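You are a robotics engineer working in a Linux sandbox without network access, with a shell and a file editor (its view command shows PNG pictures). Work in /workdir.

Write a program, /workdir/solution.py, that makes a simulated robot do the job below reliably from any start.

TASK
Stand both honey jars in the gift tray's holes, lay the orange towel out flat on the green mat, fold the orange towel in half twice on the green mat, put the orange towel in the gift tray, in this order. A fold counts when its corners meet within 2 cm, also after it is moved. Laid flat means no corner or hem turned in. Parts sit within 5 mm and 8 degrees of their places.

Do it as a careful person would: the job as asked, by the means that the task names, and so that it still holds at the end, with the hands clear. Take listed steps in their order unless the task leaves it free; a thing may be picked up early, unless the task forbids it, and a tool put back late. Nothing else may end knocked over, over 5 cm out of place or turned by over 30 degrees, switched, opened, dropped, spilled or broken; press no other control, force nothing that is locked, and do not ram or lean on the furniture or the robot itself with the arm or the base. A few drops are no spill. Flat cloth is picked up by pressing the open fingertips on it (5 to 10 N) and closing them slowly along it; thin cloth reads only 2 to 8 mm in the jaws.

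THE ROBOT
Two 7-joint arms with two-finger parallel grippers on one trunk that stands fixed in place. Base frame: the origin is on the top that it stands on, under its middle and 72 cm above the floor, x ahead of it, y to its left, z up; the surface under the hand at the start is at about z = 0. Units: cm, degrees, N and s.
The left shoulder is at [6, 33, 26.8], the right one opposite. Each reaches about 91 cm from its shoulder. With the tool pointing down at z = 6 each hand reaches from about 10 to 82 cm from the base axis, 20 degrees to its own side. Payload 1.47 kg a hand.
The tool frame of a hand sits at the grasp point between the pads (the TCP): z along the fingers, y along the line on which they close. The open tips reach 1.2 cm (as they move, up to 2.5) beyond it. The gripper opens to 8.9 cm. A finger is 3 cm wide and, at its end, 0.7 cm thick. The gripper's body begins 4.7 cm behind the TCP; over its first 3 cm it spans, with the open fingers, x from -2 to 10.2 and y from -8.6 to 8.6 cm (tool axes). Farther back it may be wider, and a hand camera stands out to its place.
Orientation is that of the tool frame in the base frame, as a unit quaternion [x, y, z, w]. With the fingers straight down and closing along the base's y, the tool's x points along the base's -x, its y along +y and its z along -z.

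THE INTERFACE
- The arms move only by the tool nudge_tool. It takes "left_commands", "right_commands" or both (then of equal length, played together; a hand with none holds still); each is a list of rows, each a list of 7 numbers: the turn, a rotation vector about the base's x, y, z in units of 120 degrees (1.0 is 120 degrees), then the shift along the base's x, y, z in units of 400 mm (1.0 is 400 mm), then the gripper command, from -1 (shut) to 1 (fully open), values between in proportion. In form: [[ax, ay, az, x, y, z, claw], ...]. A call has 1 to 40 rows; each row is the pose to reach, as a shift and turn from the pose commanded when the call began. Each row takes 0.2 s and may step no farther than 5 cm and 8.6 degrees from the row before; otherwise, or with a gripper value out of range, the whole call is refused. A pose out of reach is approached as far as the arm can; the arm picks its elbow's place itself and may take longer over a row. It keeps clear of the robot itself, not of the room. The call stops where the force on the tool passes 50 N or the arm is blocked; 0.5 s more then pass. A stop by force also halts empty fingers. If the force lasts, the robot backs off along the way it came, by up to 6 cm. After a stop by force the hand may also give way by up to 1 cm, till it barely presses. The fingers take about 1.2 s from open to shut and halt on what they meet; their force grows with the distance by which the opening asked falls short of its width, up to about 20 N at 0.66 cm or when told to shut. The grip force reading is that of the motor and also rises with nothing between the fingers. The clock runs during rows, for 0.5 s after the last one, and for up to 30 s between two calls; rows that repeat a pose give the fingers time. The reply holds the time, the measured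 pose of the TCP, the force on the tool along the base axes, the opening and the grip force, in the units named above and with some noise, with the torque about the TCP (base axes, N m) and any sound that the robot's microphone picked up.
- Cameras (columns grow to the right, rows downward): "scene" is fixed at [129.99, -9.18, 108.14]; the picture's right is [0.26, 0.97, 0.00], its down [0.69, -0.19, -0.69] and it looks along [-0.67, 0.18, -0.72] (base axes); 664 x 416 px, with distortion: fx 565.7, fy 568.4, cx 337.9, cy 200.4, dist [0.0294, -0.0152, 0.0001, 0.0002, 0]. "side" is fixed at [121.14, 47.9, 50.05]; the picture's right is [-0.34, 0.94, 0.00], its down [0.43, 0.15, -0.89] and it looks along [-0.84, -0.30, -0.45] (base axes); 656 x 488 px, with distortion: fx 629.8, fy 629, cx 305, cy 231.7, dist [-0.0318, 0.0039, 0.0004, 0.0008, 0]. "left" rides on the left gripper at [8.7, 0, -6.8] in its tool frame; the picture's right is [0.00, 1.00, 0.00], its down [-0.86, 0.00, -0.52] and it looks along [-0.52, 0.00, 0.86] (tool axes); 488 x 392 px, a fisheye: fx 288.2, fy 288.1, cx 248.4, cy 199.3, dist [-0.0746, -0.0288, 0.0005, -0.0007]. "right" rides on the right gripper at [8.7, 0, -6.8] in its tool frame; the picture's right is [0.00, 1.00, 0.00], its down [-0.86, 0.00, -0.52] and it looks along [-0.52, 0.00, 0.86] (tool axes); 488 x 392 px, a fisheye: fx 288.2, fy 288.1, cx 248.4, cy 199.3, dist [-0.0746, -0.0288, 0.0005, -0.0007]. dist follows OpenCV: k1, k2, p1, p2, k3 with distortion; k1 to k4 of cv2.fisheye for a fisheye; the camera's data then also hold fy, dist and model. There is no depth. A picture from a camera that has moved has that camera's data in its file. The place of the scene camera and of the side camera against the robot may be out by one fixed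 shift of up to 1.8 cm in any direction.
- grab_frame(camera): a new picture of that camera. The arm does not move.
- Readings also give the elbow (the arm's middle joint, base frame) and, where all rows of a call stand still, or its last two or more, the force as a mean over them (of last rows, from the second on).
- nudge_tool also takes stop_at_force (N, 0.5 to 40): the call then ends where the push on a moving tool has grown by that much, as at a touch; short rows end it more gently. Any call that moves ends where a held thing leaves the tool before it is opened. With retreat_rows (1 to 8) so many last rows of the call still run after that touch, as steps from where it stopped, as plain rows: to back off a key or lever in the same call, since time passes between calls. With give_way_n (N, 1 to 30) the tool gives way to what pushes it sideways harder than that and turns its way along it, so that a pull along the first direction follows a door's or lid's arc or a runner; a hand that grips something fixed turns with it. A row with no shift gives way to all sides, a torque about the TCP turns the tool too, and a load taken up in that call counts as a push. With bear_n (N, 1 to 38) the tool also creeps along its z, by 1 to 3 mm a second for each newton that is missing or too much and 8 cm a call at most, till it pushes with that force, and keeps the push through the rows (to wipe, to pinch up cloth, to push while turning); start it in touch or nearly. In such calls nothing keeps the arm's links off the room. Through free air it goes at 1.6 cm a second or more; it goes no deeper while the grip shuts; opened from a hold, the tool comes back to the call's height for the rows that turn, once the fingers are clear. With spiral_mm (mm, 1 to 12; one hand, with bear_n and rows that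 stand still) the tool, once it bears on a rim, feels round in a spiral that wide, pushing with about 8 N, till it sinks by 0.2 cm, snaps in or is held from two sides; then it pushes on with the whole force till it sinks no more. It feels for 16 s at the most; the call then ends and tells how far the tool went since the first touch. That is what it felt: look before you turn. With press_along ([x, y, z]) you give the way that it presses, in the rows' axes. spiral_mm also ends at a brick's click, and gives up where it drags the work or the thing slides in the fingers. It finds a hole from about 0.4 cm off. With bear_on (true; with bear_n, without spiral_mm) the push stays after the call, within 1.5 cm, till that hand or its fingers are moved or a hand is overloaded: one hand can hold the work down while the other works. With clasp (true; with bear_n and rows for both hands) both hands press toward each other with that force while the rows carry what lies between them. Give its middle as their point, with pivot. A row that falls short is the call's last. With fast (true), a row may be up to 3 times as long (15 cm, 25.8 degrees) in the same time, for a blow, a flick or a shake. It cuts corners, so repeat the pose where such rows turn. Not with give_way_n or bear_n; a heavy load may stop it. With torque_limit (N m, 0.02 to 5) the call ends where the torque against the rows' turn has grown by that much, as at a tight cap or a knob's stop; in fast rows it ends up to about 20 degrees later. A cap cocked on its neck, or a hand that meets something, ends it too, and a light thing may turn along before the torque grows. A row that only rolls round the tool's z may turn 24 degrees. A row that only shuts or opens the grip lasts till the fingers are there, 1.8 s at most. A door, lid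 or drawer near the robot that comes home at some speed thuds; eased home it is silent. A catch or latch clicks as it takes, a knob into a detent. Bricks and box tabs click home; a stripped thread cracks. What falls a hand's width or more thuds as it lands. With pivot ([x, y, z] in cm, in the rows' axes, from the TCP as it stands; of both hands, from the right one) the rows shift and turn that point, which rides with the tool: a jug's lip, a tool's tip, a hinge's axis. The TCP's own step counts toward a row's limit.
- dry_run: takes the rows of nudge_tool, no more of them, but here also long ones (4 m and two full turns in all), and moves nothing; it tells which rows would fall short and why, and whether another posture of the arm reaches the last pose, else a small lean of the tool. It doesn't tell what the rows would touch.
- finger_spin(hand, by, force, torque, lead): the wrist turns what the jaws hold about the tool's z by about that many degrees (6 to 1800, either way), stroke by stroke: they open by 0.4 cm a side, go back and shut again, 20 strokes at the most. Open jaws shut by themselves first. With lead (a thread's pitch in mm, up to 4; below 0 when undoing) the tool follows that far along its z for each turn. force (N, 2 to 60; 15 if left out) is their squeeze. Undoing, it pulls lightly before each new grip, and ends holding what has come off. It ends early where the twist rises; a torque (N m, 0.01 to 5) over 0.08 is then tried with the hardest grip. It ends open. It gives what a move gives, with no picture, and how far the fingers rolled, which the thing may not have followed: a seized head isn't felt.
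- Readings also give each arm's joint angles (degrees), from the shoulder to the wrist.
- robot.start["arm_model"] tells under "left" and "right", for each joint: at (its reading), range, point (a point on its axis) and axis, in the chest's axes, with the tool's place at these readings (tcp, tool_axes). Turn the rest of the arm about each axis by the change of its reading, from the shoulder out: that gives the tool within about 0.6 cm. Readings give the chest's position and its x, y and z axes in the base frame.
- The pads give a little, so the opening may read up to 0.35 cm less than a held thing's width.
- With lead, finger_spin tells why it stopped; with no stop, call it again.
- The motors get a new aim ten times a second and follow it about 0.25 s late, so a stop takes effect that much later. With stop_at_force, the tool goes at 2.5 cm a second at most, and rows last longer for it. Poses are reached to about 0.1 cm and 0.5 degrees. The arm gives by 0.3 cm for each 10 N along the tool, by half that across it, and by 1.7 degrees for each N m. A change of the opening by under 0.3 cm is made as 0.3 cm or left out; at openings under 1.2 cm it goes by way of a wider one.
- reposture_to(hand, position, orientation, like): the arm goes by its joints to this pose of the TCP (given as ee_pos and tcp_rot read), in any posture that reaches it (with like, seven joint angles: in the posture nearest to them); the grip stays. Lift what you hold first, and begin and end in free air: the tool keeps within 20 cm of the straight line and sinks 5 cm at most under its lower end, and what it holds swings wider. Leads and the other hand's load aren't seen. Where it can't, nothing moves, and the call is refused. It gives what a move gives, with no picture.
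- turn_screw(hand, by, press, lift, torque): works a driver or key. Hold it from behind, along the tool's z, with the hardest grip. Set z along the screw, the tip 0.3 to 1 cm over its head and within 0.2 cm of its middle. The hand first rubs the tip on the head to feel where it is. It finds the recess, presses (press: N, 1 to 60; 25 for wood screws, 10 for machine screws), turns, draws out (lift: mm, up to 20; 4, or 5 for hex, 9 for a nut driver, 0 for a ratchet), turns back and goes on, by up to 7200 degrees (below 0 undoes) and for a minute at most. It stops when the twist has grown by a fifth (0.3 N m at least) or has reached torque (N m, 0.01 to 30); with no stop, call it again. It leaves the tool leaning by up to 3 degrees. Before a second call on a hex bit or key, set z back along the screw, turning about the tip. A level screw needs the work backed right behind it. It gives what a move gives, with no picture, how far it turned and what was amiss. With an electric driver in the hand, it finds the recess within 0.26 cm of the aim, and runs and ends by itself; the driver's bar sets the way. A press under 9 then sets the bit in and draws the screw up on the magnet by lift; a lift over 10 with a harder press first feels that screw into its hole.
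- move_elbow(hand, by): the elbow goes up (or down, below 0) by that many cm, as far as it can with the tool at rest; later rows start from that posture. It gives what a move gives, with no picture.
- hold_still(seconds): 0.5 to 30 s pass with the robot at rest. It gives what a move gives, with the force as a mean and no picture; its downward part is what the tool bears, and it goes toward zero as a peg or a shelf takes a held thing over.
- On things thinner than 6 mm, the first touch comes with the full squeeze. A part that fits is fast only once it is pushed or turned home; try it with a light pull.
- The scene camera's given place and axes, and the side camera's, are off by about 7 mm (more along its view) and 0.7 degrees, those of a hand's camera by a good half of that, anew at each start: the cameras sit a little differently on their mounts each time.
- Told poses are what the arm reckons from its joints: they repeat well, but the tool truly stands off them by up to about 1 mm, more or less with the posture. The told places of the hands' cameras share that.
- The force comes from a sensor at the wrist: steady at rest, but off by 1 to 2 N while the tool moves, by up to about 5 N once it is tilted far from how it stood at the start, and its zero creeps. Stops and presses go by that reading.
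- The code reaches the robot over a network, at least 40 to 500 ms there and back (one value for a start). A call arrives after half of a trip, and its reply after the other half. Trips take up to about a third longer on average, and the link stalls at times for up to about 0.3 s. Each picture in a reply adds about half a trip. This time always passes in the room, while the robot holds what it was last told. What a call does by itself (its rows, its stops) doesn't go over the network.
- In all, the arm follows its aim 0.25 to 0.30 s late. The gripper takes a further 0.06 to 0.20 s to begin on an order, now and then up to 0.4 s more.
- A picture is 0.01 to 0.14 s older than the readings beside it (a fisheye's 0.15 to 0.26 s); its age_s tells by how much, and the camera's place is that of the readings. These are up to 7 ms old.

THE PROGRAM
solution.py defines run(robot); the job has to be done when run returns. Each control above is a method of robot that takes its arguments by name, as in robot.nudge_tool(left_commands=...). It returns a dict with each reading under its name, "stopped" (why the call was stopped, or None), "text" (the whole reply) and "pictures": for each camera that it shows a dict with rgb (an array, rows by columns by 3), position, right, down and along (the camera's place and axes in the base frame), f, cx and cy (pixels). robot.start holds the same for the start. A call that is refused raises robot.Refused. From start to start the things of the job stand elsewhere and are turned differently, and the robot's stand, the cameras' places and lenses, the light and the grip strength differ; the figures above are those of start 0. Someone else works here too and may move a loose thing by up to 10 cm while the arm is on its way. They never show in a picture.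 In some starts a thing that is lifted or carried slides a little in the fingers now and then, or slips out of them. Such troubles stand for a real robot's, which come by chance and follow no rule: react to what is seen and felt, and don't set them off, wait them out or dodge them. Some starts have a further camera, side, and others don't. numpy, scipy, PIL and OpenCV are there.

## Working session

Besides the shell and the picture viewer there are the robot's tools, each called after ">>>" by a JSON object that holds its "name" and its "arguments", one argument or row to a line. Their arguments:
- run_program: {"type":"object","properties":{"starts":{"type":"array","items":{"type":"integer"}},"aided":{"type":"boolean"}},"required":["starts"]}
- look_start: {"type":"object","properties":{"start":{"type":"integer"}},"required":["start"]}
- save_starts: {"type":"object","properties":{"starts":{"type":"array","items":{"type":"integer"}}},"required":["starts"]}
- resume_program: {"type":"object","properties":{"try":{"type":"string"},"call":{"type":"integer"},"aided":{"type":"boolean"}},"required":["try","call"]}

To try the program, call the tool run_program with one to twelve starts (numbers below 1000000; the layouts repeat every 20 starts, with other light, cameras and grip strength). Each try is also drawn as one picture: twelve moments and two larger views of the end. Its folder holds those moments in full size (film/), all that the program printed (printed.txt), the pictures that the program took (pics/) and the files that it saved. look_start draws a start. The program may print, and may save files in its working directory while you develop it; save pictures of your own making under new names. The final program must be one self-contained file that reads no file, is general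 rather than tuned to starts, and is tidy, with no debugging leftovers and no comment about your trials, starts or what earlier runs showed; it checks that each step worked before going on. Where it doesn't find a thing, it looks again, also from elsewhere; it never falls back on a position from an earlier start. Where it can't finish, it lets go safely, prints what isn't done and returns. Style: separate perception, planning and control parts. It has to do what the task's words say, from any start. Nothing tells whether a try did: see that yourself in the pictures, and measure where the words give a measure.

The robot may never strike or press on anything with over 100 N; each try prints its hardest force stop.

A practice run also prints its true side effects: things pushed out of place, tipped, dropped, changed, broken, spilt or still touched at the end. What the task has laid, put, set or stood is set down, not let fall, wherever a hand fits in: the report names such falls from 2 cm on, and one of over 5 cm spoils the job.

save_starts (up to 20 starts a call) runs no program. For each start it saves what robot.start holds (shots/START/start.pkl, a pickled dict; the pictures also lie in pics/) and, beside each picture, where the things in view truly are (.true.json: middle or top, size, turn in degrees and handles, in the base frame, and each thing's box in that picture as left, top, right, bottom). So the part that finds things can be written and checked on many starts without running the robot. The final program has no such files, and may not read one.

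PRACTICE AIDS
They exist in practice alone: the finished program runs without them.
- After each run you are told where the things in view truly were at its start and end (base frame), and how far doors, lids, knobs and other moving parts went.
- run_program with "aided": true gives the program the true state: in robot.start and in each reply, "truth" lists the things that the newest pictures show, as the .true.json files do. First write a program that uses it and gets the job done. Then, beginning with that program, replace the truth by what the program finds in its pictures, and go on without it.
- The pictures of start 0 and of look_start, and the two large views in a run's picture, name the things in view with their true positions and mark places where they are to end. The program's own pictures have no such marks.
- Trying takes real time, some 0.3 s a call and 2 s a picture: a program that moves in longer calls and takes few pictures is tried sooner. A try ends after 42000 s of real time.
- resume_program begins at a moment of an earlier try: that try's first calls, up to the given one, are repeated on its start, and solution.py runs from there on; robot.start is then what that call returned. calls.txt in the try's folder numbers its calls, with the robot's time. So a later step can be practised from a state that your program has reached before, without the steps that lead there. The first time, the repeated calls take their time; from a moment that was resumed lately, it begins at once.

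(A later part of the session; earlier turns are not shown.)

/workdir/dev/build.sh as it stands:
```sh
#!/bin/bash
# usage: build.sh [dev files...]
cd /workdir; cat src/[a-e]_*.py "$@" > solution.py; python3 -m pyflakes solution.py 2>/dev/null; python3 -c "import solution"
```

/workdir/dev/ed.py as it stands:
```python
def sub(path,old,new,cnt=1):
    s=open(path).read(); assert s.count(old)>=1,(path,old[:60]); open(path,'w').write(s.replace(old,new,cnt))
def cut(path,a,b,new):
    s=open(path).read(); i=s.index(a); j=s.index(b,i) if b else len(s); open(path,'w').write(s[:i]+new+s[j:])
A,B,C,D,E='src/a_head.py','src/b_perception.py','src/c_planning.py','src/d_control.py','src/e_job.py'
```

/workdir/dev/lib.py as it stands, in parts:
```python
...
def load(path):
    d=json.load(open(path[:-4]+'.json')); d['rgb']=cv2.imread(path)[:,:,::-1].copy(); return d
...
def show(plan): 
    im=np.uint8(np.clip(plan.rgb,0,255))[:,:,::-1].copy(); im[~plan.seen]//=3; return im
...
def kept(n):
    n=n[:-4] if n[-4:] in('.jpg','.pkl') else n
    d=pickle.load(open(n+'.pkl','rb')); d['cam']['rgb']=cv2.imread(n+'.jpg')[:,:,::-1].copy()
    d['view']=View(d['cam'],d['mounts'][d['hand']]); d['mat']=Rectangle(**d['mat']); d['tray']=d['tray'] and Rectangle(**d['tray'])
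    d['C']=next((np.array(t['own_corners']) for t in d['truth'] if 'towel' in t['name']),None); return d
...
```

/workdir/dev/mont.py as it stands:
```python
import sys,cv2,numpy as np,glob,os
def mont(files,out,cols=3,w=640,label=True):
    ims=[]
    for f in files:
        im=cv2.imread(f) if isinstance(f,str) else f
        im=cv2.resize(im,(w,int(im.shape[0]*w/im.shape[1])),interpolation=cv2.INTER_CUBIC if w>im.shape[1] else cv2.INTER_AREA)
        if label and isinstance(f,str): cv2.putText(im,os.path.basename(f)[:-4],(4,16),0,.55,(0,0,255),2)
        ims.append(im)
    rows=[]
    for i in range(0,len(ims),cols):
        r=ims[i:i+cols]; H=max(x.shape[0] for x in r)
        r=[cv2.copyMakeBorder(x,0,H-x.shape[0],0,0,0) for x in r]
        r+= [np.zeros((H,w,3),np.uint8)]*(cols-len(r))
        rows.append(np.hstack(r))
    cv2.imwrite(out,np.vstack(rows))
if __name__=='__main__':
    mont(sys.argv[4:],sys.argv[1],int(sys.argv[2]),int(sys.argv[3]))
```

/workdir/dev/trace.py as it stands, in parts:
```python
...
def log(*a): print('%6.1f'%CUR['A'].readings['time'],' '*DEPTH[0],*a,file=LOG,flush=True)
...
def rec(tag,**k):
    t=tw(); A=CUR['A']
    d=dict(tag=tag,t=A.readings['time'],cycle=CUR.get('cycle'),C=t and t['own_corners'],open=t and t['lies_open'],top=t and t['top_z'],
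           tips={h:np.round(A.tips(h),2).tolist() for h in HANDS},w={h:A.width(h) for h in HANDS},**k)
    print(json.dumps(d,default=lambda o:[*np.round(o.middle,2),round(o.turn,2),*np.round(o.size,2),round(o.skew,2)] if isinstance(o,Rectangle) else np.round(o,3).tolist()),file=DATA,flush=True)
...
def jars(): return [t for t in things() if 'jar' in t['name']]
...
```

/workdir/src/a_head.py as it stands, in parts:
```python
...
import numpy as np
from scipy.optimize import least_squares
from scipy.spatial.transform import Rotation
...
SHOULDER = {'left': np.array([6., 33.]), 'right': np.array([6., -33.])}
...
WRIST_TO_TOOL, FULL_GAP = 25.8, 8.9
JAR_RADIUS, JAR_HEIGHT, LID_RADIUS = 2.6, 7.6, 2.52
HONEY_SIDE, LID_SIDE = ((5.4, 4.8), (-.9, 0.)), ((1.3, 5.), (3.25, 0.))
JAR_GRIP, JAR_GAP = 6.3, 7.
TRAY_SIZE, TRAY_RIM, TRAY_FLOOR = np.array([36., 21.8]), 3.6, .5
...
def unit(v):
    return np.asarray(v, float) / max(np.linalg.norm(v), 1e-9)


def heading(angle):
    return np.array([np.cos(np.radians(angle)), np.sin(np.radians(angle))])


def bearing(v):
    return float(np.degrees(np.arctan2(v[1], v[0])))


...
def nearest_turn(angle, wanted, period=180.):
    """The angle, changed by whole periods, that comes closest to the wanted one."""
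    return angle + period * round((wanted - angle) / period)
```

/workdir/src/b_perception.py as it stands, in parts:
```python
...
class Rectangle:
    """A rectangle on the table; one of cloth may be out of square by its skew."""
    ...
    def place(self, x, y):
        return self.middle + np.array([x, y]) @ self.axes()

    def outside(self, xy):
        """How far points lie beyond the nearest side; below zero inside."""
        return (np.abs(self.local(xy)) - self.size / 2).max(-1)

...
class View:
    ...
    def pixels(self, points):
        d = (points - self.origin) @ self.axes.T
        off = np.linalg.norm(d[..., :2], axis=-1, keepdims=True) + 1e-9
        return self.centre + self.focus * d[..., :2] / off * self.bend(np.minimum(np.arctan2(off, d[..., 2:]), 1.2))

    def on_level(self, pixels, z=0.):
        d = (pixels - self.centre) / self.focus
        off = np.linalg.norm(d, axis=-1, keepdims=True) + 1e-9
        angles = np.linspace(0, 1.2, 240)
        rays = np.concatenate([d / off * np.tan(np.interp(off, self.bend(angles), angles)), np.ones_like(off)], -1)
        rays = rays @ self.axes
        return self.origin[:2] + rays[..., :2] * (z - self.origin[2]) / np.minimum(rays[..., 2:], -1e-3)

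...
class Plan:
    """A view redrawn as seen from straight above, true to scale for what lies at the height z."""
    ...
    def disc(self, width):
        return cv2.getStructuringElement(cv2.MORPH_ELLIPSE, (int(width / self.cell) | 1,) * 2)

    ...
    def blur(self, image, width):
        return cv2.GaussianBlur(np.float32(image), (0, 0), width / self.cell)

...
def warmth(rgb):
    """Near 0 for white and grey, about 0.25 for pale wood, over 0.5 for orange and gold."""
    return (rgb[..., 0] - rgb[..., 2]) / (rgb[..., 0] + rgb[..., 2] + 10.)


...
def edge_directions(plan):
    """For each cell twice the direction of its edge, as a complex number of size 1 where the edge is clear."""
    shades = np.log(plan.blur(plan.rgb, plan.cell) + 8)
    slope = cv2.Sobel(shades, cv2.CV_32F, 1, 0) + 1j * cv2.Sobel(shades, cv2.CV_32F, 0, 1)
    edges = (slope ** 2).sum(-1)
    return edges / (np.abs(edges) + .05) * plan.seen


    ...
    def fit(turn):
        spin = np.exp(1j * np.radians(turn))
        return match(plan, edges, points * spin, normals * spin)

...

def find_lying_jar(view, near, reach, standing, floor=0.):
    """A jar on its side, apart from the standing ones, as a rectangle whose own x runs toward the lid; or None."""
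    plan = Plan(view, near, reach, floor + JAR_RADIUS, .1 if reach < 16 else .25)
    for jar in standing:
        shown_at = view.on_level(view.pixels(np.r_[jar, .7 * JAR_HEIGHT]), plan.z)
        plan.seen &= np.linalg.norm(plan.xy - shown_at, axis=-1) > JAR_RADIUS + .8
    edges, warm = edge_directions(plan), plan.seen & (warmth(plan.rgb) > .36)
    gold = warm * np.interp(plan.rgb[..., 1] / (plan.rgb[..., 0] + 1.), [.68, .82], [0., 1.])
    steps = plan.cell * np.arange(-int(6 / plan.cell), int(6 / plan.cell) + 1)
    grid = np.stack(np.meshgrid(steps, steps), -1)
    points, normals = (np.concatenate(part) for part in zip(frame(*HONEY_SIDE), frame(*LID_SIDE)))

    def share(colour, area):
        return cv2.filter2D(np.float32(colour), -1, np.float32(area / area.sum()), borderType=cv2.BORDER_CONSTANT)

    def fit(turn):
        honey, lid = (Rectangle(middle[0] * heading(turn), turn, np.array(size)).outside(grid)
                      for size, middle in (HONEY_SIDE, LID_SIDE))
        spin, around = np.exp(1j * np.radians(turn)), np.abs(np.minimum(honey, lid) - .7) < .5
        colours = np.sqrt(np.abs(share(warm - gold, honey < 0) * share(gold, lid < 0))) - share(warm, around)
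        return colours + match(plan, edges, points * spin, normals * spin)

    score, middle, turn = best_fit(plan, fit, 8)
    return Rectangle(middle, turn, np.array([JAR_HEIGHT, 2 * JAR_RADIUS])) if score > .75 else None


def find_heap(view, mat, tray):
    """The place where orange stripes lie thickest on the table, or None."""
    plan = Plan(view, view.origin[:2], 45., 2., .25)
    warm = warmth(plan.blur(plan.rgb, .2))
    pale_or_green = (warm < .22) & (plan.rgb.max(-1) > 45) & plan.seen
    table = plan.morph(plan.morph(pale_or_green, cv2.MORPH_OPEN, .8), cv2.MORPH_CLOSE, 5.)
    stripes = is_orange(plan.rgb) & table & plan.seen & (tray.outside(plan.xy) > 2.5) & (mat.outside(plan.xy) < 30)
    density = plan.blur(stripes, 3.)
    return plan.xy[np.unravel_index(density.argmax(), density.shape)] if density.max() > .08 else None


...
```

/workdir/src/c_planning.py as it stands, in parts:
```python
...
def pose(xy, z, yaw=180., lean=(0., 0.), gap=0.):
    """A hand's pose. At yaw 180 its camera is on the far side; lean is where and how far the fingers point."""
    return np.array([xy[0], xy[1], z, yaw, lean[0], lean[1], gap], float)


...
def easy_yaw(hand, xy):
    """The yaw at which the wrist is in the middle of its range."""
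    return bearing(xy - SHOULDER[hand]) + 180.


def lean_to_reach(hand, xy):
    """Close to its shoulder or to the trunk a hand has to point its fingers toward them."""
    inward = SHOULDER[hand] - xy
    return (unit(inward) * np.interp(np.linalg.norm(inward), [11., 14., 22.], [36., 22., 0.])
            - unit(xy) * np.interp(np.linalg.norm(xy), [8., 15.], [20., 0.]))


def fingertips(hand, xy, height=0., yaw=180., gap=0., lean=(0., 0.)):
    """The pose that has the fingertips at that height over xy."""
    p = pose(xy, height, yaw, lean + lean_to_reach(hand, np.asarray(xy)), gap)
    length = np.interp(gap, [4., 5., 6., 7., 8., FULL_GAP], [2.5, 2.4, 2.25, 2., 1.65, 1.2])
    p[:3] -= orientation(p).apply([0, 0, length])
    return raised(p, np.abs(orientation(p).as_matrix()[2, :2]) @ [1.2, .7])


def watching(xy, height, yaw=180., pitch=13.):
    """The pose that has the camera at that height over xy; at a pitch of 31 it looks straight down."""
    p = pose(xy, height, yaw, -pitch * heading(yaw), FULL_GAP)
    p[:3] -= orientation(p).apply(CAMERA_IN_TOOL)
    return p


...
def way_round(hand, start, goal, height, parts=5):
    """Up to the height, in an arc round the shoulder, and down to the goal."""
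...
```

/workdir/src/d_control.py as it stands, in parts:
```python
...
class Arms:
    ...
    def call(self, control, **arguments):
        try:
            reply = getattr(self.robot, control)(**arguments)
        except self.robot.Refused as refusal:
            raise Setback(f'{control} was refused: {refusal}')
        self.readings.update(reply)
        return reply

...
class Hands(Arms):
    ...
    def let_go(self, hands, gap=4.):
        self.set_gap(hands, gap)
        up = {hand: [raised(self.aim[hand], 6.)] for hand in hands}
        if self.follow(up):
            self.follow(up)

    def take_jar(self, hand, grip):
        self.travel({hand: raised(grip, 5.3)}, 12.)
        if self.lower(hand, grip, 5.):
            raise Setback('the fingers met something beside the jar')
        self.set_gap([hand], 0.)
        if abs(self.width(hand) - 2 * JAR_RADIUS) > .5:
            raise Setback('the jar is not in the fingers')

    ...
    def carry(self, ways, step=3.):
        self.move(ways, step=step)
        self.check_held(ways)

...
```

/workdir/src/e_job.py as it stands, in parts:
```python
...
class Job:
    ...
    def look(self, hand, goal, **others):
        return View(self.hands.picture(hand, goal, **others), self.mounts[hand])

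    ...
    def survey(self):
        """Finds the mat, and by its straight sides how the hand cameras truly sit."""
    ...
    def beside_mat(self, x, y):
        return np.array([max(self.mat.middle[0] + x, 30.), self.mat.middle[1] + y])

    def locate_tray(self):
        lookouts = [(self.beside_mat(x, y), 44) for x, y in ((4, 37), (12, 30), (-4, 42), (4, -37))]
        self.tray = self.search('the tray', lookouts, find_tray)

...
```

```bash
cd /workdir; cat > dev/sj.sh <<'E'
#!/bin/bash
# sj.sh RUN_startS maxlines
grep -E "lying|!!|take_jar|seat_jar|stroke|right_jar|stop:|reposture|loose|note|Error" /workdir/runs/$1/log.txt | sed -E 's/ r\[.*//; s/ +/ /g; s/\[7.6 5.2\] 0.0//; s/, /,/g' | cut -c1-150 | head -${2:-20}
E
chmod +x dev/sj.sh; for s in 1 2 11; do echo == $s; dev/sj.sh 070_start$s 12; done; echo == 16; dev/sj.sh 070_start16 60
```

```text
== 1
 0.0 reposture right [ 29 6 10 100 -1 74 -141]
 3.4 reposture left [-38 -32 29 135 16 75 163]
 44.4 loose_jars [39.2 28.3] [32.8 19. ]
 51.3 take_jar l[39.2,28.2,6.3] w5.16
 60.6 note drop
 70.2 loose_jars [32.8 19. ]
 80.5 take_jar l[32.7,18.9,6.4] w5.21
 88.1 seat_jar l[25.0,55.1,6.8] w5.21
 98.3 lying R([23.6 42.2] 172.0 ) [([24.9,55.0,4.3],141.0,0),([24.2,41.1,4.9],120.0,55)]
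 103.2 lying R([24.7 40.4] -181.0 ) [([24.9,55.0,4.3],141.0,0),([24.2,41.1,4.9],120.0,55)]
 114.3 stroke l[22.8,43.3,16.8] w3.53
 119.5 lying [([25.0,55.0,4.3],141.0,0),([24.5,41.7,4.4],161.0,60)]
== 2
 0.0 reposture right [ 41 -13 -2 117 0 76 -141]
 3.4 reposture left [ 60 -40 -24 128 -15 90 -139]
 44.2 loose_jars [41.2 26.2] [45. 13.8]
 51.1 take_jar l[41.2,26.2,6.4] w5.17
 59.4 note drop
 61.5 loose_jars [45. 13.8]
 69.3 take_jar l[45.0,13.8,6.4] w5.17
 78.6 note drop
 88.0 lying R([29.8 25.5] -90.1 ) [([33.3,32.6,7.4],74.0,0),([29.7,25.3,2.6],180.0,90)]
 92.8 lying R([29.7 24.8] -91.0 ) [([33.3,32.6,7.4],74.0,0),([29.7,25.3,2.6],180.0,90)]
 102.4 take_jar l[29.6,24.2,3.4] w5.17
 119.9 lying [([33.3,32.6,7.4],74.0,0),([40.4,2.3,3.8],57.0,0)]
== 11
 0.0 reposture right [ 38 -7 4 113 0 74 -138]
 3.4 reposture left [-42 -19 20 132 7 67 154]
 47.0 loose_jars [38.9 32.5] [34.3 24.1]
 54.5 take_jar l[38.9,32.5,6.3] w5.12
 64.6 note drop
 76.8 loose_jars [34.2 24.1] [23.6 56. ]
 81.1 !! move_jar the jar is not where it was l[23.6,56.0,19.0] w8.88
 95.4 loose_jars [34.2 24.1] [23.6 56. ]
 99.7 !! move_jar the jar is not where it was l[23.5,56.0,19.0] w8.88
 113.9 loose_jars [34.3 24.1] [23.6 55.9]
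 118.2 !! move_jar the jar is not where it was l[23.6,55.9,18.9] w8.88
 132.5 loose_jars [34.2 24.1] [23.6 56. ]
== 16
 0.0 reposture right [ 17 23 23 82 -9 76 -139]
 3.5 reposture left [-85 -15 -3 120 -1 75 92]
 48.1 loose_jars [23.7 37.2] [20.9 20.3]
 56.9 take_jar l[23.7,37.2,6.3] w5.16
 66.2 note drop
 69.6 loose_jars [20.9 20.3]
 78.9 !! take_jar the jar is not in the fingers l[20.8,20.3,6.3] w0.00
 85.1 note drop
 101.1 loose_jars [21.8 14.2]
 114.4 take_jar l[21.9,14.1,6.4] w5.16
 125.3 seat_jar l[9.7,46.2,6.9] w5.16
 138.5 lying R([29.2 50.8] 36.0 ) [([9.7,46.0,4.3],-117.0,0),([28.8,49.7,3.1],128.0,90)]
 143.9 lying R([28.7 49.7] 37.9 ) [([9.7,46.0,4.3],-117.0,0),([28.8,49.7,3.1],128.0,90)]
 153.1 take_jar l[29.3,50.2,4.1] w5.16
 180.4 lying [([9.7,46.0,4.3],-117.0,0),([35.3,-2.4,3.8],-62.0,0)]
 180.4 right_jar [35.4 -2.5]
 180.4 loose_jars [35.4 -2.5]
 192.5 take_jar l[35.3,-2.4,6.4] w5.16
 202.2 !! seat_jar the jar did not go into the hole l[10.0,60.0,9.9] w5.16
 235.4 lying R([35.7 -2. ] -82.1 ) [([9.7,46.0,4.3],-117.0,0),([35.3,-2.3,3.8],-61.0,0)]
 240.7 lying [([9.7,46.0,4.3],-117.0,0),([35.3,-2.3,3.8],-61.0,0)]
 240.7 right_jar [35.4 -2.4]
 240.7 loose_jars [35.4 -2.4]
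 253.0 take_jar l[35.3,-2.3,6.3] w5.16
 262.9 !! seat_jar the jar did not go into the hole l[10.0,60.2,9.6] w5.16
 296.1 lying R([35.7 -2.3] -82.1 ) [([9.7,46.0,4.3],-117.0,0),([35.3,-2.3,3.8],-61.0,0)]
 301.5 lying [([9.7,46.0,4.3],-117.0,0),([35.3,-2.3,3.8],-61.0,0)]
 301.5 right_jar [35.4 -2.3]
 301.5 loose_jars [35.4 -2.3]
 313.9 take_jar l[35.4,-2.3,6.4] w5.16
 323.6 !! seat_jar the jar did not go into the hole l[10.0,60.2,10.0] w5.16
 356.6 lying R([35.6 -2. ] -81.1 ) [([9.7,46.0,4.3],-117.0,0),([35.4,-2.2,3.8],-61.0,0)]
 362.0 lying [([9.7,46.0,4.3],-117.0,0),([35.4,-2.2,3.8],-61.0,0)]
 362.0 right_jar [35.5 -2.2]
 362.0 loose_jars [35.5 -2.2]
 374.3 take_jar l[35.4,-2.1,6.4] w5.16
 384.0 !! seat_jar the jar did not go into the hole l[10.0,60.1,9.9] w5.16
 417.8 lying R([35.5 -2. ] -81.1 ) [([9.7,46.0,4.3],-117.0,0),([35.3,-2.1,3.8],-61.0,0)]
 423.6 lying [([9.7,46.0,4.3],-117.0,0),([35.3,-2.1,3.8],-61.0,0)]
 423.6 right_jar [35.4 -2.2]
 423.6 loose_jars [35.4 -2.2]
 435.5 take_jar l[35.3,-2.1,6.4] w5.16
 445.1 !! seat_jar the jar did not go into the hole l[10.0,60.2,9.9] w5.16
 478.2 lying R([35.7 -2. ] -82.1 ) [([9.7,46.0,4.3],-117.0,0),([35.3,-2.0,3.8],-61.0,0)]
 483.5 lying [([9.7,46.0,4.3],-117.0,0),([35.3,-2.0,3.8],-61.0,0)]
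 483.5 right_jar [35.4 -2.1]
 483.5 loose_jars [35.4 -2.1]
 495.6 take_jar l[35.3,-2.0,6.4] w5.16
 505.3 !! seat_jar the jar did not go into the hole l[10.0,60.1,9.9] w5.16
 528.0 !! fill_hole a jar does not stand in its hole l[23.0,52.6,35.4] w8.88
 533.1 reposture left [-111 92 136 130 -57 125 29]
```

```bash
cd /workdir && cat > dev/y4.py <<'E'

# ---- resume harness: each queue entry is a python snippet
def say(*a): log('>',*a)
def restore(name):
    import glob
    d=pickle.load(open(sorted(glob.glob(f'/workdir/keep/{name}/*.pkl'))[-1],'rb'))
    J.mounts,J.mat,J.tray,J.brink=d['mounts'],Rectangle(**d['mat']),Rectangle(**d['tray']),d['brink']
def _run(robot):
    Q=json.load(open('/workdir/dev/queue.json')); P=Q.pop(0); json.dump(Q,open('/workdir/dev/queue.json','w'))
    J=globals()['J']=Job(robot); H=globals()['H']=J.hands; H.call('hold_still',seconds=.5)
    try: exec(P,globals())
    except Setback as e: say('!!',e)
E
cat > dev/y3.py <<'E'
def _run(robot):
    """drops jars on purpose over the tray and takes views"""
    J=Job(robot); H=J.hands; J.survey(); J.locate_tray(); rng=np.random.default_rng(S)
    for n in range(2):
        with suppress(Setback):
            J.look('left',watching(J.beside_mat(2,14),40))
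            jar=max((np.array(t['centre'][:2]) for t in jars() if t['tilt']<5 and t['centre'][2]<4),key=lambda j:j[1] if n==0 else -j[1])
            take=pose(jar,JAR_GRIP,easy_yaw('left',jar),lean_to_reach('left',jar),JAR_GAP)
            H.take_jar('left',take); xy=J.tray.place(rng.uniform(-16,-11),rng.uniform(-10,9))
            H.carry({'left':way_round('left',H.aim['left'],pose(xy,12.5 if n==0 else 15.,easy_yaw('left',xy),lean_to_reach('left',xy)),17.)})
        H.let_go(['left'],8.); H.call('hold_still',seconds=3.); log('note drop')
    J.look('left',watching(J.beside_mat(2,14),40)); J.look('left',watching(J.beside_mat(4,42),40))
    for near in [J.tray.place(-14.2,0)]+[np.array(t['centre'][:2])+rng.uniform(-2,2,2) for t in jars()]:
        out=near-SHOULDER['left']; over=SHOULDER['left']+unit(out)*max(np.linalg.norm(out),19.)
        with suppress(Setback):
            for off in (-90,0,90):
                J.look('left',fingertips('left',over,20.,easy_yaw('left',over)+off,FULL_GAP)); rec('view',near=near,pic=CUR['pic'],off=off)
E
dev/build.sh dev/trace.py dev/y3.py
```

```text
(no output)
```

>>> {"name": "run_program", "arguments": {
  "starts": [1,3,7,9,14,25,32],
  "aided": true
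}}

```text
start 1: the program ran to its end; ended at 128 s after 55 calls; force stops 0; side effects: none; picture: runs/071_start1/film.png
truly, at the start (base frame, cm): little honey jar middle [32.7, 19.0, 3.8], turned 65.0 degrees; little honey jar middle [39.1, 28.3, 3.8], turned 114.0 degrees; orange towel middle [44.5, -22.0, 2.1], its own corners [[33.7, -31.2, 0.6], [35.2, -22.8, 0.1], [56.4, -16.7, 0.7], [40.2, -26.2, 5.6]], 20% lying open; green mat top [35.0, 10.5, 0.0], turned 90.0 degrees; gift tray top [42.5, 48.0, 0.5], turned 90.0 degrees; gift tray middle [39.0, 48.0, 1.8], turned 90.0 degrees
truly, at the end (base frame, cm): little honey jar middle [24.2, 55.3, 4.9], turned 107.0 degrees; little honey jar middle [48.2, 32.3, 3.8], turned 112.0 degrees; orange towel middle [44.5, -22.0, 2.1], its own corners [[33.7, -31.2, 0.6], [35.2, -22.8, 0.1], [56.4, -16.7, 0.7], [40.2, -26.2, 5.6]], 20% lying open; green mat top [35.0, 10.5, 0.0], turned 90.0 degrees; gift tray top [42.5, 48.0, 0.5], turned 90.0 degrees; gift tray middle [39.1, 48.0, 1.8], turned 90.0 degrees

start 3: the program ran to its end; ended at 130 s after 55 calls; force stops 0; side effects: none; picture: runs/071_start3/film.png
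truly, at the start (base frame, cm): little honey jar middle [41.7, 14.4, 3.8], turned 93.0 degrees; little honey jar middle [40.9, 25.3, 3.8], turned 125.0 degrees; orange towel middle [49.5, -27.0, 2.1], its own corners [[38.7, -36.2, 0.6], [40.2, -27.8, 0.1], [61.4, -21.7, 0.7], [45.2, -31.2, 5.6]], 20% lying open; green mat top [40.0, 5.5, 0.0], turned 90.0 degrees; gift tray top [47.5, 43.0, 0.5], turned 90.0 degrees; gift tray middle [44.0, 43.0, 1.8], turned 90.0 degrees
truly, at the end (base frame, cm): little honey jar middle [55.0, 48.5, 3.1], turned 66.0 degrees; little honey jar middle [47.2, 23.2, 3.8], turned 121.0 degrees; orange towel middle [49.5, -27.0, 2.1], its own corners [[38.7, -36.2, 0.6], [40.2, -27.8, 0.1], [61.4, -21.7, 0.7], [45.2, -31.2, 5.6]], 20% lying open; green mat top [40.0, 5.5, 0.0], turned 90.0 degrees; gift tray top [47.5, 42.9, 0.5], turned 90.0 degrees; gift tray middle [44.0, 42.9, 1.8], turned 90.0 degrees

start 7: the program ran to its end; ended at 142 s after 56 calls; force stops 0; side effects: none; picture: runs/071_start7/film.png
truly, at the start (base frame, cm): little honey jar middle [20.7, 20.6, 3.8], turned 114.0 degrees; little honey jar middle [23.7, 31.7, 3.8], turned 69.0 degrees; orange towel middle [29.5, -17.0, 2.1], its own corners [[18.7, -26.2, 0.6], [20.3, -17.8, 0.1], [41.4, -11.7, 0.7], [25.2, -21.2, 5.6]], 20% lying open; green mat top [20.0, 15.5, 0.0], turned 90.0 degrees; gift tray top [27.5, 53.0, 0.5], turned 90.0 degrees; gift tray middle [24.0, 53.0, 1.8], turned 90.0 degrees
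truly, at the end (base frame, cm): little honey jar middle [8.7, 44.7, 5.2], turned -129.0 degrees; little honey jar middle [8.8, 58.6, 5.0], turned 146.0 degrees; orange towel middle [29.5, -17.0, 2.1], its own corners [[18.7, -26.2, 0.6], [20.3, -17.8, 0.1], [41.4, -11.7, 0.7], [25.2, -21.2, 5.6]], 20% lying open; green mat top [20.0, 15.5, 0.0], turned 90.0 degrees; gift tray top [27.4, 52.9, 0.5], turned 90.0 degrees; gift tray middle [23.9, 52.9, 1.8], turned 90.0 degrees

start 9: the program ran to its end; ended at 142 s after 56 calls; force stops 0; side effects: none; picture: runs/071_start9/film.png
truly, at the start (base frame, cm): little honey jar middle [31.9, 21.9, 3.8], turned 71.0 degrees; little honey jar middle [35.3, 31.6, 3.8], turned 54.0 degrees; orange towel middle [39.5, -17.0, 2.1], its own corners [[28.7, -26.2, 0.6], [30.3, -17.8, 0.1], [51.4, -11.7, 0.7], [35.2, -21.2, 5.6]], 20% lying open; green mat top [30.0, 15.5, 0.0], turned 90.0 degrees; gift tray top [37.5, 53.0, 0.5], turned 90.0 degrees; gift tray middle [34.0, 53.0, 1.8], turned 90.0 degrees
truly, at the end (base frame, cm): little honey jar middle [1.8, 54.5, 2.6], turned -100.0 degrees; little honey jar middle [19.1, 46.1, 4.9], turned 57.0 degrees; orange towel middle [39.5, -17.0, 2.1], its own corners [[28.7, -26.2, 0.6], [30.3, -17.8, 0.1], [51.4, -11.7, 0.7], [35.2, -21.2, 5.6]], 20% lying open; green mat top [30.0, 15.5, 0.0], turned 90.0 degrees; gift tray top [37.5, 52.9, 0.5], turned 90.0 degrees; gift tray middle [34.1, 52.9, 1.8], turned 90.0 degrees

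start 14: the program ran to its end; ended at 129 s after 53 calls; force stops 0; side effects: none; picture: runs/071_start14/film.png
truly, at the start (base frame, cm): little honey jar middle [32.8, 25.5, 3.8], turned 64.0 degrees; little honey jar middle [39.9, 36.0, 3.8], turned 54.0 degrees; orange towel middle [44.5, -17.0, 2.1], its own corners [[33.7, -26.2, 0.6], [35.3, -17.8, 0.1], [56.4, -11.7, 0.7], [40.2, -21.2, 5.6]], 20% lying open; green mat top [35.0, 15.5, 0.0], turned 90.0 degrees; gift tray top [42.5, 53.0, 0.5], turned 90.0 degrees; gift tray middle [39.0, 53.0, 1.8], turned 90.0 degrees
truly, at the end (base frame, cm): little honey jar middle [16.4, 115.8, 2.6], turned -83.0 degrees; little honey jar middle [14.9, 49.9, 3.8], turned 106.0 degrees; orange towel middle [44.5, -17.0, 2.1], its own corners [[33.7, -26.2, 0.6], [35.3, -17.8, 0.1], [56.4, -11.7, 0.7], [40.2, -21.2, 5.6]], 20% lying open; green mat top [35.0, 15.5, 0.0], turned 90.0 degrees; gift tray top [42.4, 53.0, 0.5], turned 90.0 degrees; gift tray middle [39.0, 53.0, 1.8], turned 90.0 degrees

start 25: the program ran to its end; ended at 132 s after 56 calls; force stops 0; side effects: none; picture: runs/071_start25/film.png
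truly, at the start (base frame, cm): little honey jar middle [44.4, 11.8, 3.8], turned 92.0 degrees; little honey jar middle [42.7, 20.5, 3.8], turned 116.0 degrees; orange towel middle [49.5, -27.0, 2.1], its own corners [[38.7, -36.2, 0.6], [40.2, -27.8, 0.1], [61.4, -21.7, 0.7], [45.2, -31.2, 5.6]], 20% lying open; green mat top [40.0, 5.5, 0.0], turned 90.0 degrees; gift tray top [47.5, 43.0, 0.5], turned 90.0 degrees; gift tray middle [44.0, 43.0, 1.8], turned 90.0 degrees
truly, at the end (base frame, cm): little honey jar middle [29.0, 45.4, 5.3], turned -174.0 degrees; little honey jar middle [30.0, 36.5, 4.4], turned 166.0 degrees; orange towel middle [49.5, -27.0, 2.1], its own corners [[38.7, -36.2, 0.6], [40.2, -27.8, 0.1], [61.4, -21.7, 0.7], [45.2, -31.2, 5.6]], 20% lying open; green mat top [40.0, 5.5, 0.0], turned 90.0 degrees; gift tray top [47.5, 42.9, 0.5], turned 90.0 degrees; gift tray middle [44.0, 42.9, 1.8], turned 90.0 degrees

start 32: the program ran to its end; ended at 129 s after 55 calls; force stops 0; side effects: none; picture: runs/071_start32/film.png
truly, at the start (base frame, cm): little honey jar middle [43.3, 15.1, 3.8], turned 74.0 degrees; little honey jar middle [38.1, 25.2, 3.8], turned 78.0 degrees; orange towel middle [49.5, -27.0, 2.1], its own corners [[38.7, -36.2, 0.6], [40.3, -27.8, 0.1], [61.4, -21.7, 0.7], [45.3, -31.1, 5.6]], 20% lying open; green mat top [40.0, 5.5, 0.0], turned 90.0 degrees; gift tray top [47.4, 43.0, 0.5], turned 90.0 degrees; gift tray middle [44.0, 43.0, 1.8], turned 90.0 degrees
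truly, at the end (base frame, cm): little honey jar middle [39.9, 43.9, 4.3], turned 55.0 degrees; little honey jar middle [29.0, 27.3, 3.8], turned 93.0 degrees; orange towel middle [49.5, -27.0, 2.1], its own corners [[38.7, -36.2, 0.6], [40.3, -27.8, 0.1], [61.4, -21.7, 0.7], [45.3, -31.1, 5.6]], 20% lying open; green mat top [40.0, 5.5, 0.0], turned 90.0 degrees; gift tray top [47.5, 43.0, 0.5], turned 90.0 degrees; gift tray middle [44.0, 43.0, 1.8], turned 90.0 degrees
```

```bash
cd /workdir && python3 - <<'E'
exec(open('dev/ed.py').read())
sub(B,'def find_heap(','''def fit_jar(views, near, standing):
    """The middle of a jar that rests any way up, and its axis toward the lid, from views round that place; or None."""
    def colours(view, z):
        plan = Plan(view, near, 14., z, cell)
        warm = np.interp(warmth(plan.rgb), [.28, .45], [0., 1.])
        gold = np.interp(plan.rgb[..., 1] / (plan.rgb[..., 0] + 1.), [.68, .82], [0., 1.])
        return np.array([np.ones_like(warm), warm, warm * gold]) * plan.seen

    cell, first = .35, np.r_[near - 14., 0.]
    seen, warm, gold = np.moveaxis([sum(colours(view, z) for view in views) for z in np.arange(0, 12, cell)], 1, 0)
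    places = np.moveaxis(np.indices(seen.shape)[::-1], 0, -1) * cell + first
    free = np.all([seen > 1] + [np.linalg.norm(places[..., :2] - jar, axis=-1) > JAR_RADIUS + .5 for jar in standing], 0)
    warm, gold = (free * part / np.maximum(seen, 1) for part in (warm, gold))
    return warm, gold, places


def find_heap(''')
E
cat > dev/t10.py <<'E'
exec(open('/workdir/dev/lib.py').read())
ims=[]
for s,k in ((1,0),(7,0),(9,2),(25,0)):
    V=[r for r in map(json.loads,open(f'runs/071_start{s}/data.jsonl')) if r['tag']=='view'][3*k:3*k+3]
    for r in V:
        d=kept(r['pic']); ims.append(show(Plan(d['view'],np.array(r['near']),13.,4.5,.08)))
    print([(t['centre'],t['tilt'],t['yaw']) for t in d['truth'] if 'jar' in t['name']])
mont(ims,'dev/m.png',6,240)
E
python3 dev/t10.py
```

```text
[([24.2, 55.3, 4.9], 52, 107.0), ([48.2, 32.3, 3.8], 0, 112.0)]
[([8.7, 44.7, 5.2], 58, -129.0), ([8.8, 58.6, 5.0], 50, 146.0)]
[([1.8, 54.5, 2.6], 90, -100.0), ([19.1, 46.1, 4.9], 50, 57.0)]
[([29.0, 45.4, 5.3], 90, -174.0), ([30.0, 36.5, 4.4], 61, 166.0)]
```

View /workdir/dev/m.png

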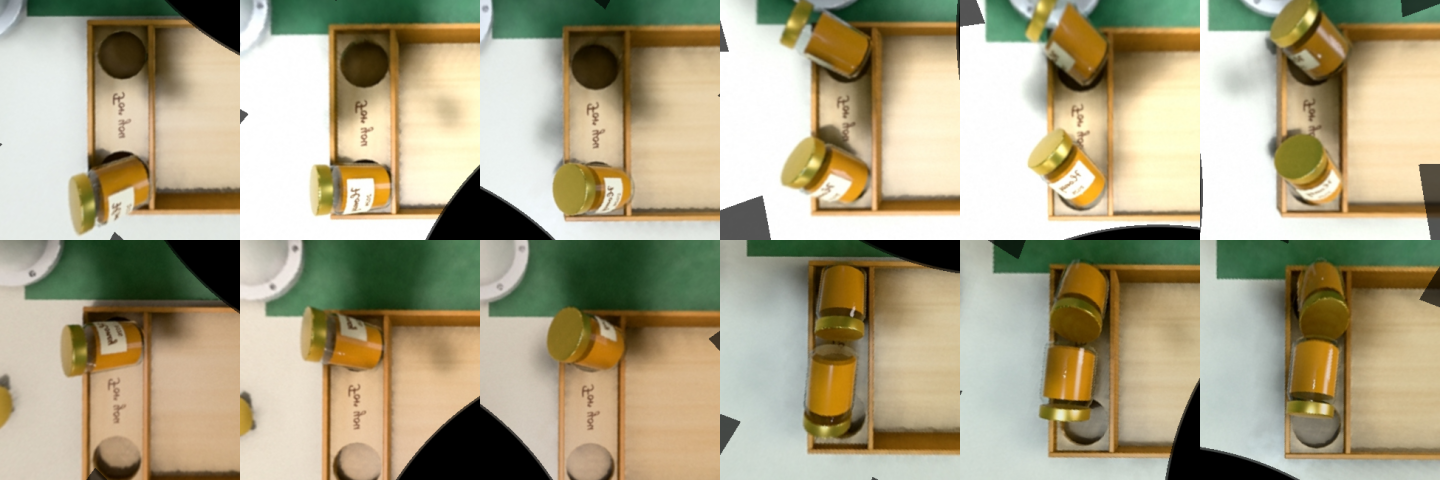

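```bash
cd /workdir && python3 - <<'E'
exec(open('dev/ed.py').read())
sub(A,'import least_squares','import differential_evolution, least_squares')
sub(A,'''    return np.asarray(v, float) / max(np.linalg.norm(v), 1e-9)''','''    return np.asarray(v, float) / (np.linalg.norm(v, axis=-1, keepdims=True) + 1e-9)''')
cut(B,'def fit_jar(','def find_heap(','''def jar_drawing():
    """Strokes along a jar's edges, and spots on its honey and its lid; x faces the viewer, z is the jar's axis."""
    def wall(angles, heights, radius):
        return np.array([[*(radius * heading(angle)), z] for angle in angles for z in heights])

    def edges(by):
        return np.r_[wall(np.arange(-85, 90, 17) + 10 * by, (-3.5, 1.8), 2.35), wall(np.arange(-85, 90, 17) + 10 * by, (2.6,), LID_RADIUS),
                     wall(np.arange(0, 360, 15) + 10 * by, (3.8,), LID_RADIUS), wall((-85, 85), np.linspace(-3.2, 1.5, 12) + by, 2.4)]

    return edges(-.1), edges(.1), wall((-55, -20, 20, 55), (-3., -2., -.5, 1.2), 2.4), wall((-50, -25, 0, 25, 50), (3.2,), LID_RADIUS)


def fit_jar(views, near, reach, standing):
    """The middle of a jar that rests any way up near that place, and its axis toward the lid; or None."""
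    plans, drawing = [Plan(view, near, reach + 10., 4.5, .14) for view in views], jar_drawing()
    cues = [plan.blur(np.dstack([edges.real, edges.imag, *honey_and_gold(plan)]), .2)
            for plan, edges in zip(plans, map(edge_directions, plans))]

    def unpack(p):
        return p[:3].T, unit(p[3:].T)

    def score(view, plan, cue, middle, axis):
        side = unit(np.cross(axis, view.origin - middle))
        rays = (middle - view.origin)[:, None] + np.concatenate(drawing) @ np.stack([np.cross(side, axis), side, axis], 1)
        xy = view.origin[:2] + rays[..., :2] * (plan.z - view.origin[2]) / rays[..., 2:]
        seen = cv2.remap(cue, np.float32((xy - plan.first) / plan.cell), None, cv2.INTER_LINEAR)
        starts, ends, honey, lid = np.split(np.dstack([seen, xy]), np.cumsum([len(part) for part in drawing[:-1]]), 1)
        along = unit((ends - starts)[..., 4:]) @ [1, 1j]
        return -(starts[..., :2] @ [1, 1j] / along ** 2).real.mean(1) + W * np.sqrt(honey[..., 2].mean(1) * lid[..., 3].mean(1))

    def misfit(p):
        middle, axis = unpack(p)
        taken = sum(np.linalg.norm(middle[:, :2] - jar, axis=1) < 4.5 for jar in standing)
        return taken - np.mean([score(*each, middle, axis) for each in zip(views, plans, cues)], axis=0)

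    bounds = [*zip(near - reach, near + reach), (2.2, 7.8), (-1., 1.), (-1., 1.), (-1., 1.)]
    best = min((differential_evolution(misfit, bounds, maxiter=IT, popsize=POP, seed=seed, polish=False,
                                       updating='deferred', vectorized=True) for seed in range(NS)), key=lambda fit: fit.fun)
    LAST[0] = -best.fun
    return unpack(best.x) if best.fun < 0 else None


''')
sub(B,'''    edges, warm = edge_directions(plan), plan.seen & (warmth(plan.rgb) > .36)
    gold = warm * np.interp(plan.rgb[..., 1] / (plan.rgb[..., 0] + 1.), [.68, .82], [0., 1.])
''','''    edges, (amber, gold) = edge_directions(plan), honey_and_gold(plan)
''')
sub(B,"share(warm - gold, honey < 0) * share(gold, lid < 0))) - share(warm, around)","share(amber, honey < 0) * share(gold, lid < 0))) - share(amber + gold, around)")
sub(B,'def find_lying_jar','''def honey_and_gold(plan):
    warm = plan.seen * np.interp(warmth(plan.rgb), [.25, .47], [0., 1.])
    gold = np.interp(plan.rgb[..., 1] / (plan.rgb[..., 0] + 1.), [.68, .82], [0., 1.])
    return warm * (1 - gold), warm * gold


def find_lying_jar''')
E
cat > dev/t10.py <<'E'
LAST=[0]
exec(open('/workdir/dev/lib.py').read())
W,IT,POP,NS=eval(sys.argv[1])
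for s in (1,3,7,9,14,25,32):
    VV=[r for r in map(json.loads,open(f'runs/071_start{s}/data.jsonl')) if r['tag']=='view']; print(s,end=': ')
    for k in range(0,len(VV)-2,3):
        D=[kept(r['pic']) for r in VV[k:k+3]]; near=np.array(VV[k]['near']); t0=time.time(); reach=9. if k==0 else 4.
        m,a=fit_jar([d['view'] for d in D],near,reach,[]); dt=time.time()-t0
        T=[t for d in D for t in d['truth'] if 'jar' in t['name'] and np.abs(near-t['centre'][:2]).max()<reach]
        if not T: print('none %.2f'%LAST[0],end=' | '); continue
        t=min(T,key=lambda t:np.linalg.norm(m-t['centre']))
        print('%.2f d%.1f tilt %d/%d yaw%d'%(LAST[0],np.linalg.norm(m-t['centre']),np.degrees(np.arccos(a[2])),t['tilt'],nearest_turn(bearing(a)-t['yaw']-90,0)),end=' | ')
    print()
print(dt)
E
python3 dev/t10.py .5,60,40,3
```

```text
1: 0.85 d0.4 tilt 53/52 yaw-16 | 0.80 d0.2 tilt 54/52 yaw-17 | 0.78 d0.2 tilt 1/0 yaw26 | 
3: none 0.67 | 0.78 d0.4 tilt 88/90 yaw0 | 0.90 d0.1 tilt 0/0 yaw-2 | 
7: 0.88 d0.6 tilt 54/58 yaw65 | 0.89 d0.6 tilt 56/58 yaw65 | 0.82 d0.5 tilt 51/50 yaw-13 | 
9: 0.90 d0.2 tilt 52/50 yaw31 | 0.81 d0.2 tilt 93/90 yaw0 | 0.89 d0.1 tilt 51/50 yaw32 | 
14: none 0.76 | 0.76 d1.0 tilt 11/180 yaw37 | 
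25: 1.04 d0.2 tilt 59/61 yaw12 | 0.85 d0.3 tilt 85/90 yaw0 | 0.97 d0.3 tilt 59/61 yaw14 | 
32: none 0.73 | 0.84 d1.2 tilt 10/180 yaw-45 | 0.84 d0.2 tilt 1/0 yaw53 | 
1.175624132156372
```

```bash
cd /workdir && cat > dev/t11.py <<'E'
exec(open('/workdir/dev/lib.py').read())
ims=[]
for s,k in ((14,1),(32,1)):
    V=[r for r in map(json.loads,open(f'runs/071_start{s}/data.jsonl')) if r['tag']=='view'][3*k:3*k+3]
    for r in V:
        d=kept(r['pic']); ims.append(show(Plan(d['view'],np.array(r['near']),8.,4.5,.06)))
mont(ims,'dev/m.png',6,200)
E
python3 dev/t11.py
```

```text
(no output)
```

View /workdir/dev/m.png

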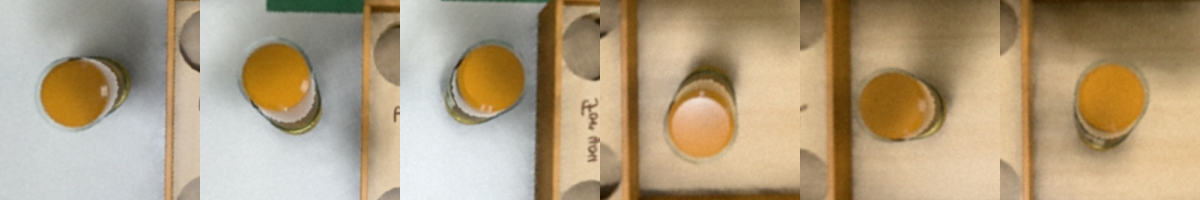

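```bash
cd /workdir && python3 - <<'E'
exec(open('dev/ed.py').read())
cut(B,'def jar_drawing','def fit_jar','''def jar_drawing(lid_first):
    """Strokes along a jar's edges, and spots on its honey and its lid; x faces the viewer, z is the jar's axis."""
    def circle(angles, heights, radius):
        return np.array([[*(radius * heading(angle)), z] for angle in angles for z in heights])

    def edges(by):
        front, whole = np.arange(-85, 90, 17) + 10 * by, np.arange(0, 360, 12) + 10 * by
        return np.r_[circle(whole if lid_first else front, [3.8], LID_RADIUS), circle(front, [2.6], LID_RADIUS),
                     circle(front, [1.8], 2.35), circle(front if lid_first else whole, [-3.5], 2.35),
                     circle((-85, 85), np.linspace(-3.2, 1.5, 12) + by, 2.4)]

    face, flank = np.arange(0, 360, 45), np.linspace(-60, 60, 8)
    honey = circle(flank, [-2.], 2.4) if lid_first else circle(face, [-3.5], 1.6)
    lid = circle(face, [3.8], 1.6) if lid_first else circle(flank, [3.4], LID_RADIUS)
    return edges(-.1), edges(.1), np.r_[honey, circle(flank, (-3., 0.), 2.4)], np.r_[lid, circle(flank, [3.2], LID_RADIUS)]


''')
sub(B,"for view in views], jar_drawing()","for view in views], jar_drawing(True)")
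sub(B,'''    def unpack(p):
        return p[:3].T''','''    drawings = np.array([np.concatenate(jar_drawing(lid_first)) for lid_first in (False, True)])

    def unpack(p):
        return p[:3].T''')
sub(B,'''        side = unit(np.cross(axis, view.origin - middle))
        rays = (middle - view.origin)[:, None] + np.concatenate(drawing) @ np.stack([np.cross(side, axis), side, axis], 1)
''','''        sight = view.origin - middle
        side, points = unit(np.cross(axis, sight)), drawings[np.int8((sight * axis).sum(1) > 0)]
        rays = points @ np.stack([np.cross(side, axis), side, axis], 1) - sight[:, None]
''')
sub(B,"        return taken - np.mean","""        sunk = JAR_HEIGHT / 2 * np.abs(axis[:, 2]) + JAR_RADIUS * np.hypot(*axis[:, :2].T) > middle[:, 2] + .7
        return taken + sunk - np.mean""")
sub(B,'''    warm = plan.seen * np.interp(warmth(plan.rgb), [.25, .47], [0., 1.])
    gold = np.interp(plan.rgb[..., 1] / (plan.rgb[..., 0] + 1.), [.68, .82], [0., 1.])
    return warm * (1 - gold), warm * gold
''','''    warm = plan.seen * warmth(plan.rgb)
    yellow = np.interp(plan.rgb[..., 1] / (plan.rgb[..., 0] + 1.), [.68, .84], [0., 1.])
    return np.interp(warm, [.4, .65], [0., 1.]) * (1 - yellow), np.interp(warm, [.25, .47], [0., 1.]) * yellow
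''')
E
python3 dev/t10.py .7,70,40,3 | sed 's/ yaw-\?[0-9]*//g'
```

```text
1: 0.87 d0.4 tilt 52/52 | 0.81 d0.1 tilt 53/52 | 0.82 d0.4 tilt 7/0 | 
3: none 0.65 | 0.86 d0.3 tilt 87/90 | 0.93 d0.1 tilt 1/0 | 
7: 0.94 d0.7 tilt 57/58 | 0.96 d0.6 tilt 57/58 | 0.87 d0.4 tilt 50/50 | 
9: 0.97 d0.2 tilt 51/50 | 0.84 d0.3 tilt 92/90 | 0.95 d0.2 tilt 50/50 | 
14: none 0.69 | 0.86 d0.6 tilt 174/180 | 
25: 1.03 d0.3 tilt 59/61 | 0.91 d0.3 tilt 88/90 | 0.99 d0.3 tilt 59/61 | 
32: none 0.70 | 0.94 d0.3 tilt 177/180 | 0.88 d0.6 tilt 8/0 | 
1.9165716171264648
```

```bash
cd /workdir && python3 - <<'E'
exec(open('dev/ed.py').read())
sub(B,'''    return np.interp(warm, [.4, .65], [0., 1.]) * (1 - yellow), np.interp(warm, [.25, .47], [0., 1.]) * yellow
''','''    honey = cv2.morphologyEx(np.interp(warm, [.4, .65], [0., 1.]) * (1 - yellow), cv2.MORPH_OPEN, plan.disc(1.2))
    return honey, np.interp(warm, [.25, .47], [0., 1.]) * yellow
''')
cut(B,'def find_lying_jar','def jar_drawing','')
sub(B,'def find_heap(','''def find_stray_jar(view, standing):
    """Roughly where a jar rests, any way up, apart from the standing ones; or None."""
    plan = Plan(view, view.origin[:2], 36., JAR_HEIGHT / 2, .25)
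    density = plan.blur(sum(honey_and_gold(plan)), 1.5)
    for jar in standing:
        density[np.linalg.norm(plan.xy - view.on_level(view.pixels(np.r_[jar, JAR_GRIP]), plan.z), axis=-1) < 4.] = 0.
    peaks = (density > .25) & (density >= cv2.dilate(density, plan.disc(7.)))
    for near in plan.xy[peaks][np.argsort(-density[peaks])][:5]:
        fit_jar([view], near, 3., standing); OUT.append((near, LAST[0]))
    return None


def find_heap(''')
sub(A,'HONEY_SIDE, LID_SIDE = ((5.4, 4.8), (-.9, 0.)), ((1.3, 5.), (3.25, 0.))\n','')
E
python3 dev/t10.py .7,70,40,3 | sed 's/ yaw-\?[0-9]*//g'
cat > dev/t8.py <<'E'
LAST=[0]; W,IT,POP,NS=.7,50,30,1
exec(open('/workdir/dev/lib.py').read())
for s in (1,3,7,9,14,25,32):
    V=[r for r in map(json.loads,open(f'runs/071_start{s}/data.jsonl')) if r['tag']=='view'][0]
    for f in [f for f in sorted(glob.glob(f'keep/071_start{s}/*.jpg')) if float(os.path.basename(f)[:-4])<V['t']-.5][-2:]:
        d=kept(f); v=d['view']; OUT=[]; find_stray_jar(v,[]); J=[t for t in d['truth'] if 'jar' in t['name']]
        print(s,len(J),*['%.2f%s'%(sc,'J' if any(np.linalg.norm(n-t['centre'][:2])<4 for t in J) else 't' if d['tray'].outside(n)<3 else 'x') for n,sc in OUT],end=' | ')
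    print()
E
python3 dev/t8.py
```

```text
1: 0.75 d0.5 tilt 53/52 | 0.70 d0.2 tilt 54/52 | 0.75 d0.2 tilt 179/0 | 
3: none 0.62 | 0.81 d0.3 tilt 87/90 | 0.83 d0.1 tilt 0/0 | 
7: 0.91 d0.6 tilt 57/58 | 0.92 d0.6 tilt 57/58 | 0.72 d0.4 tilt 50/50 | 
9: 0.95 d0.2 tilt 51/50 | 0.76 d0.3 tilt 92/90 | 0.94 d0.2 tilt 50/50 | 
14: none 0.66 | 0.86 d0.6 tilt 174/180 | 
25: 1.00 d0.3 tilt 59/61 | 0.86 d0.3 tilt 88/90 | 0.97 d0.3 tilt 60/61 | 
32: none 0.65 | 0.90 d0.5 tilt 176/180 | 0.81 d0.2 tilt 2/0 | 
2.2796902656555176
1 2 0.83J 0.50t 0.48t 0.83J | 1 2 1.05J 0.77t 0.86J 0.86J | 
3 2 0.76J 0.51t 0.45t 0.89J 0.42t | 3 2 0.77t 1.09J 0.79J | 
7 2 0.60t 0.53t | 7 2 0.74J 0.51t 0.54x | 
9 2 0.50t 0.83J 0.86J 0.46x | 9 2 0.78t 1.13J | 
14 2 0.48t | 14 2 1.07J 0.74t | 
25 2 1.27J 1.13J 0.46t 0.48x | 25 2 1.08J | 
32 2 1.01J 0.50t 0.80J | 32 2 0.83J 0.71t 1.02J | 
```

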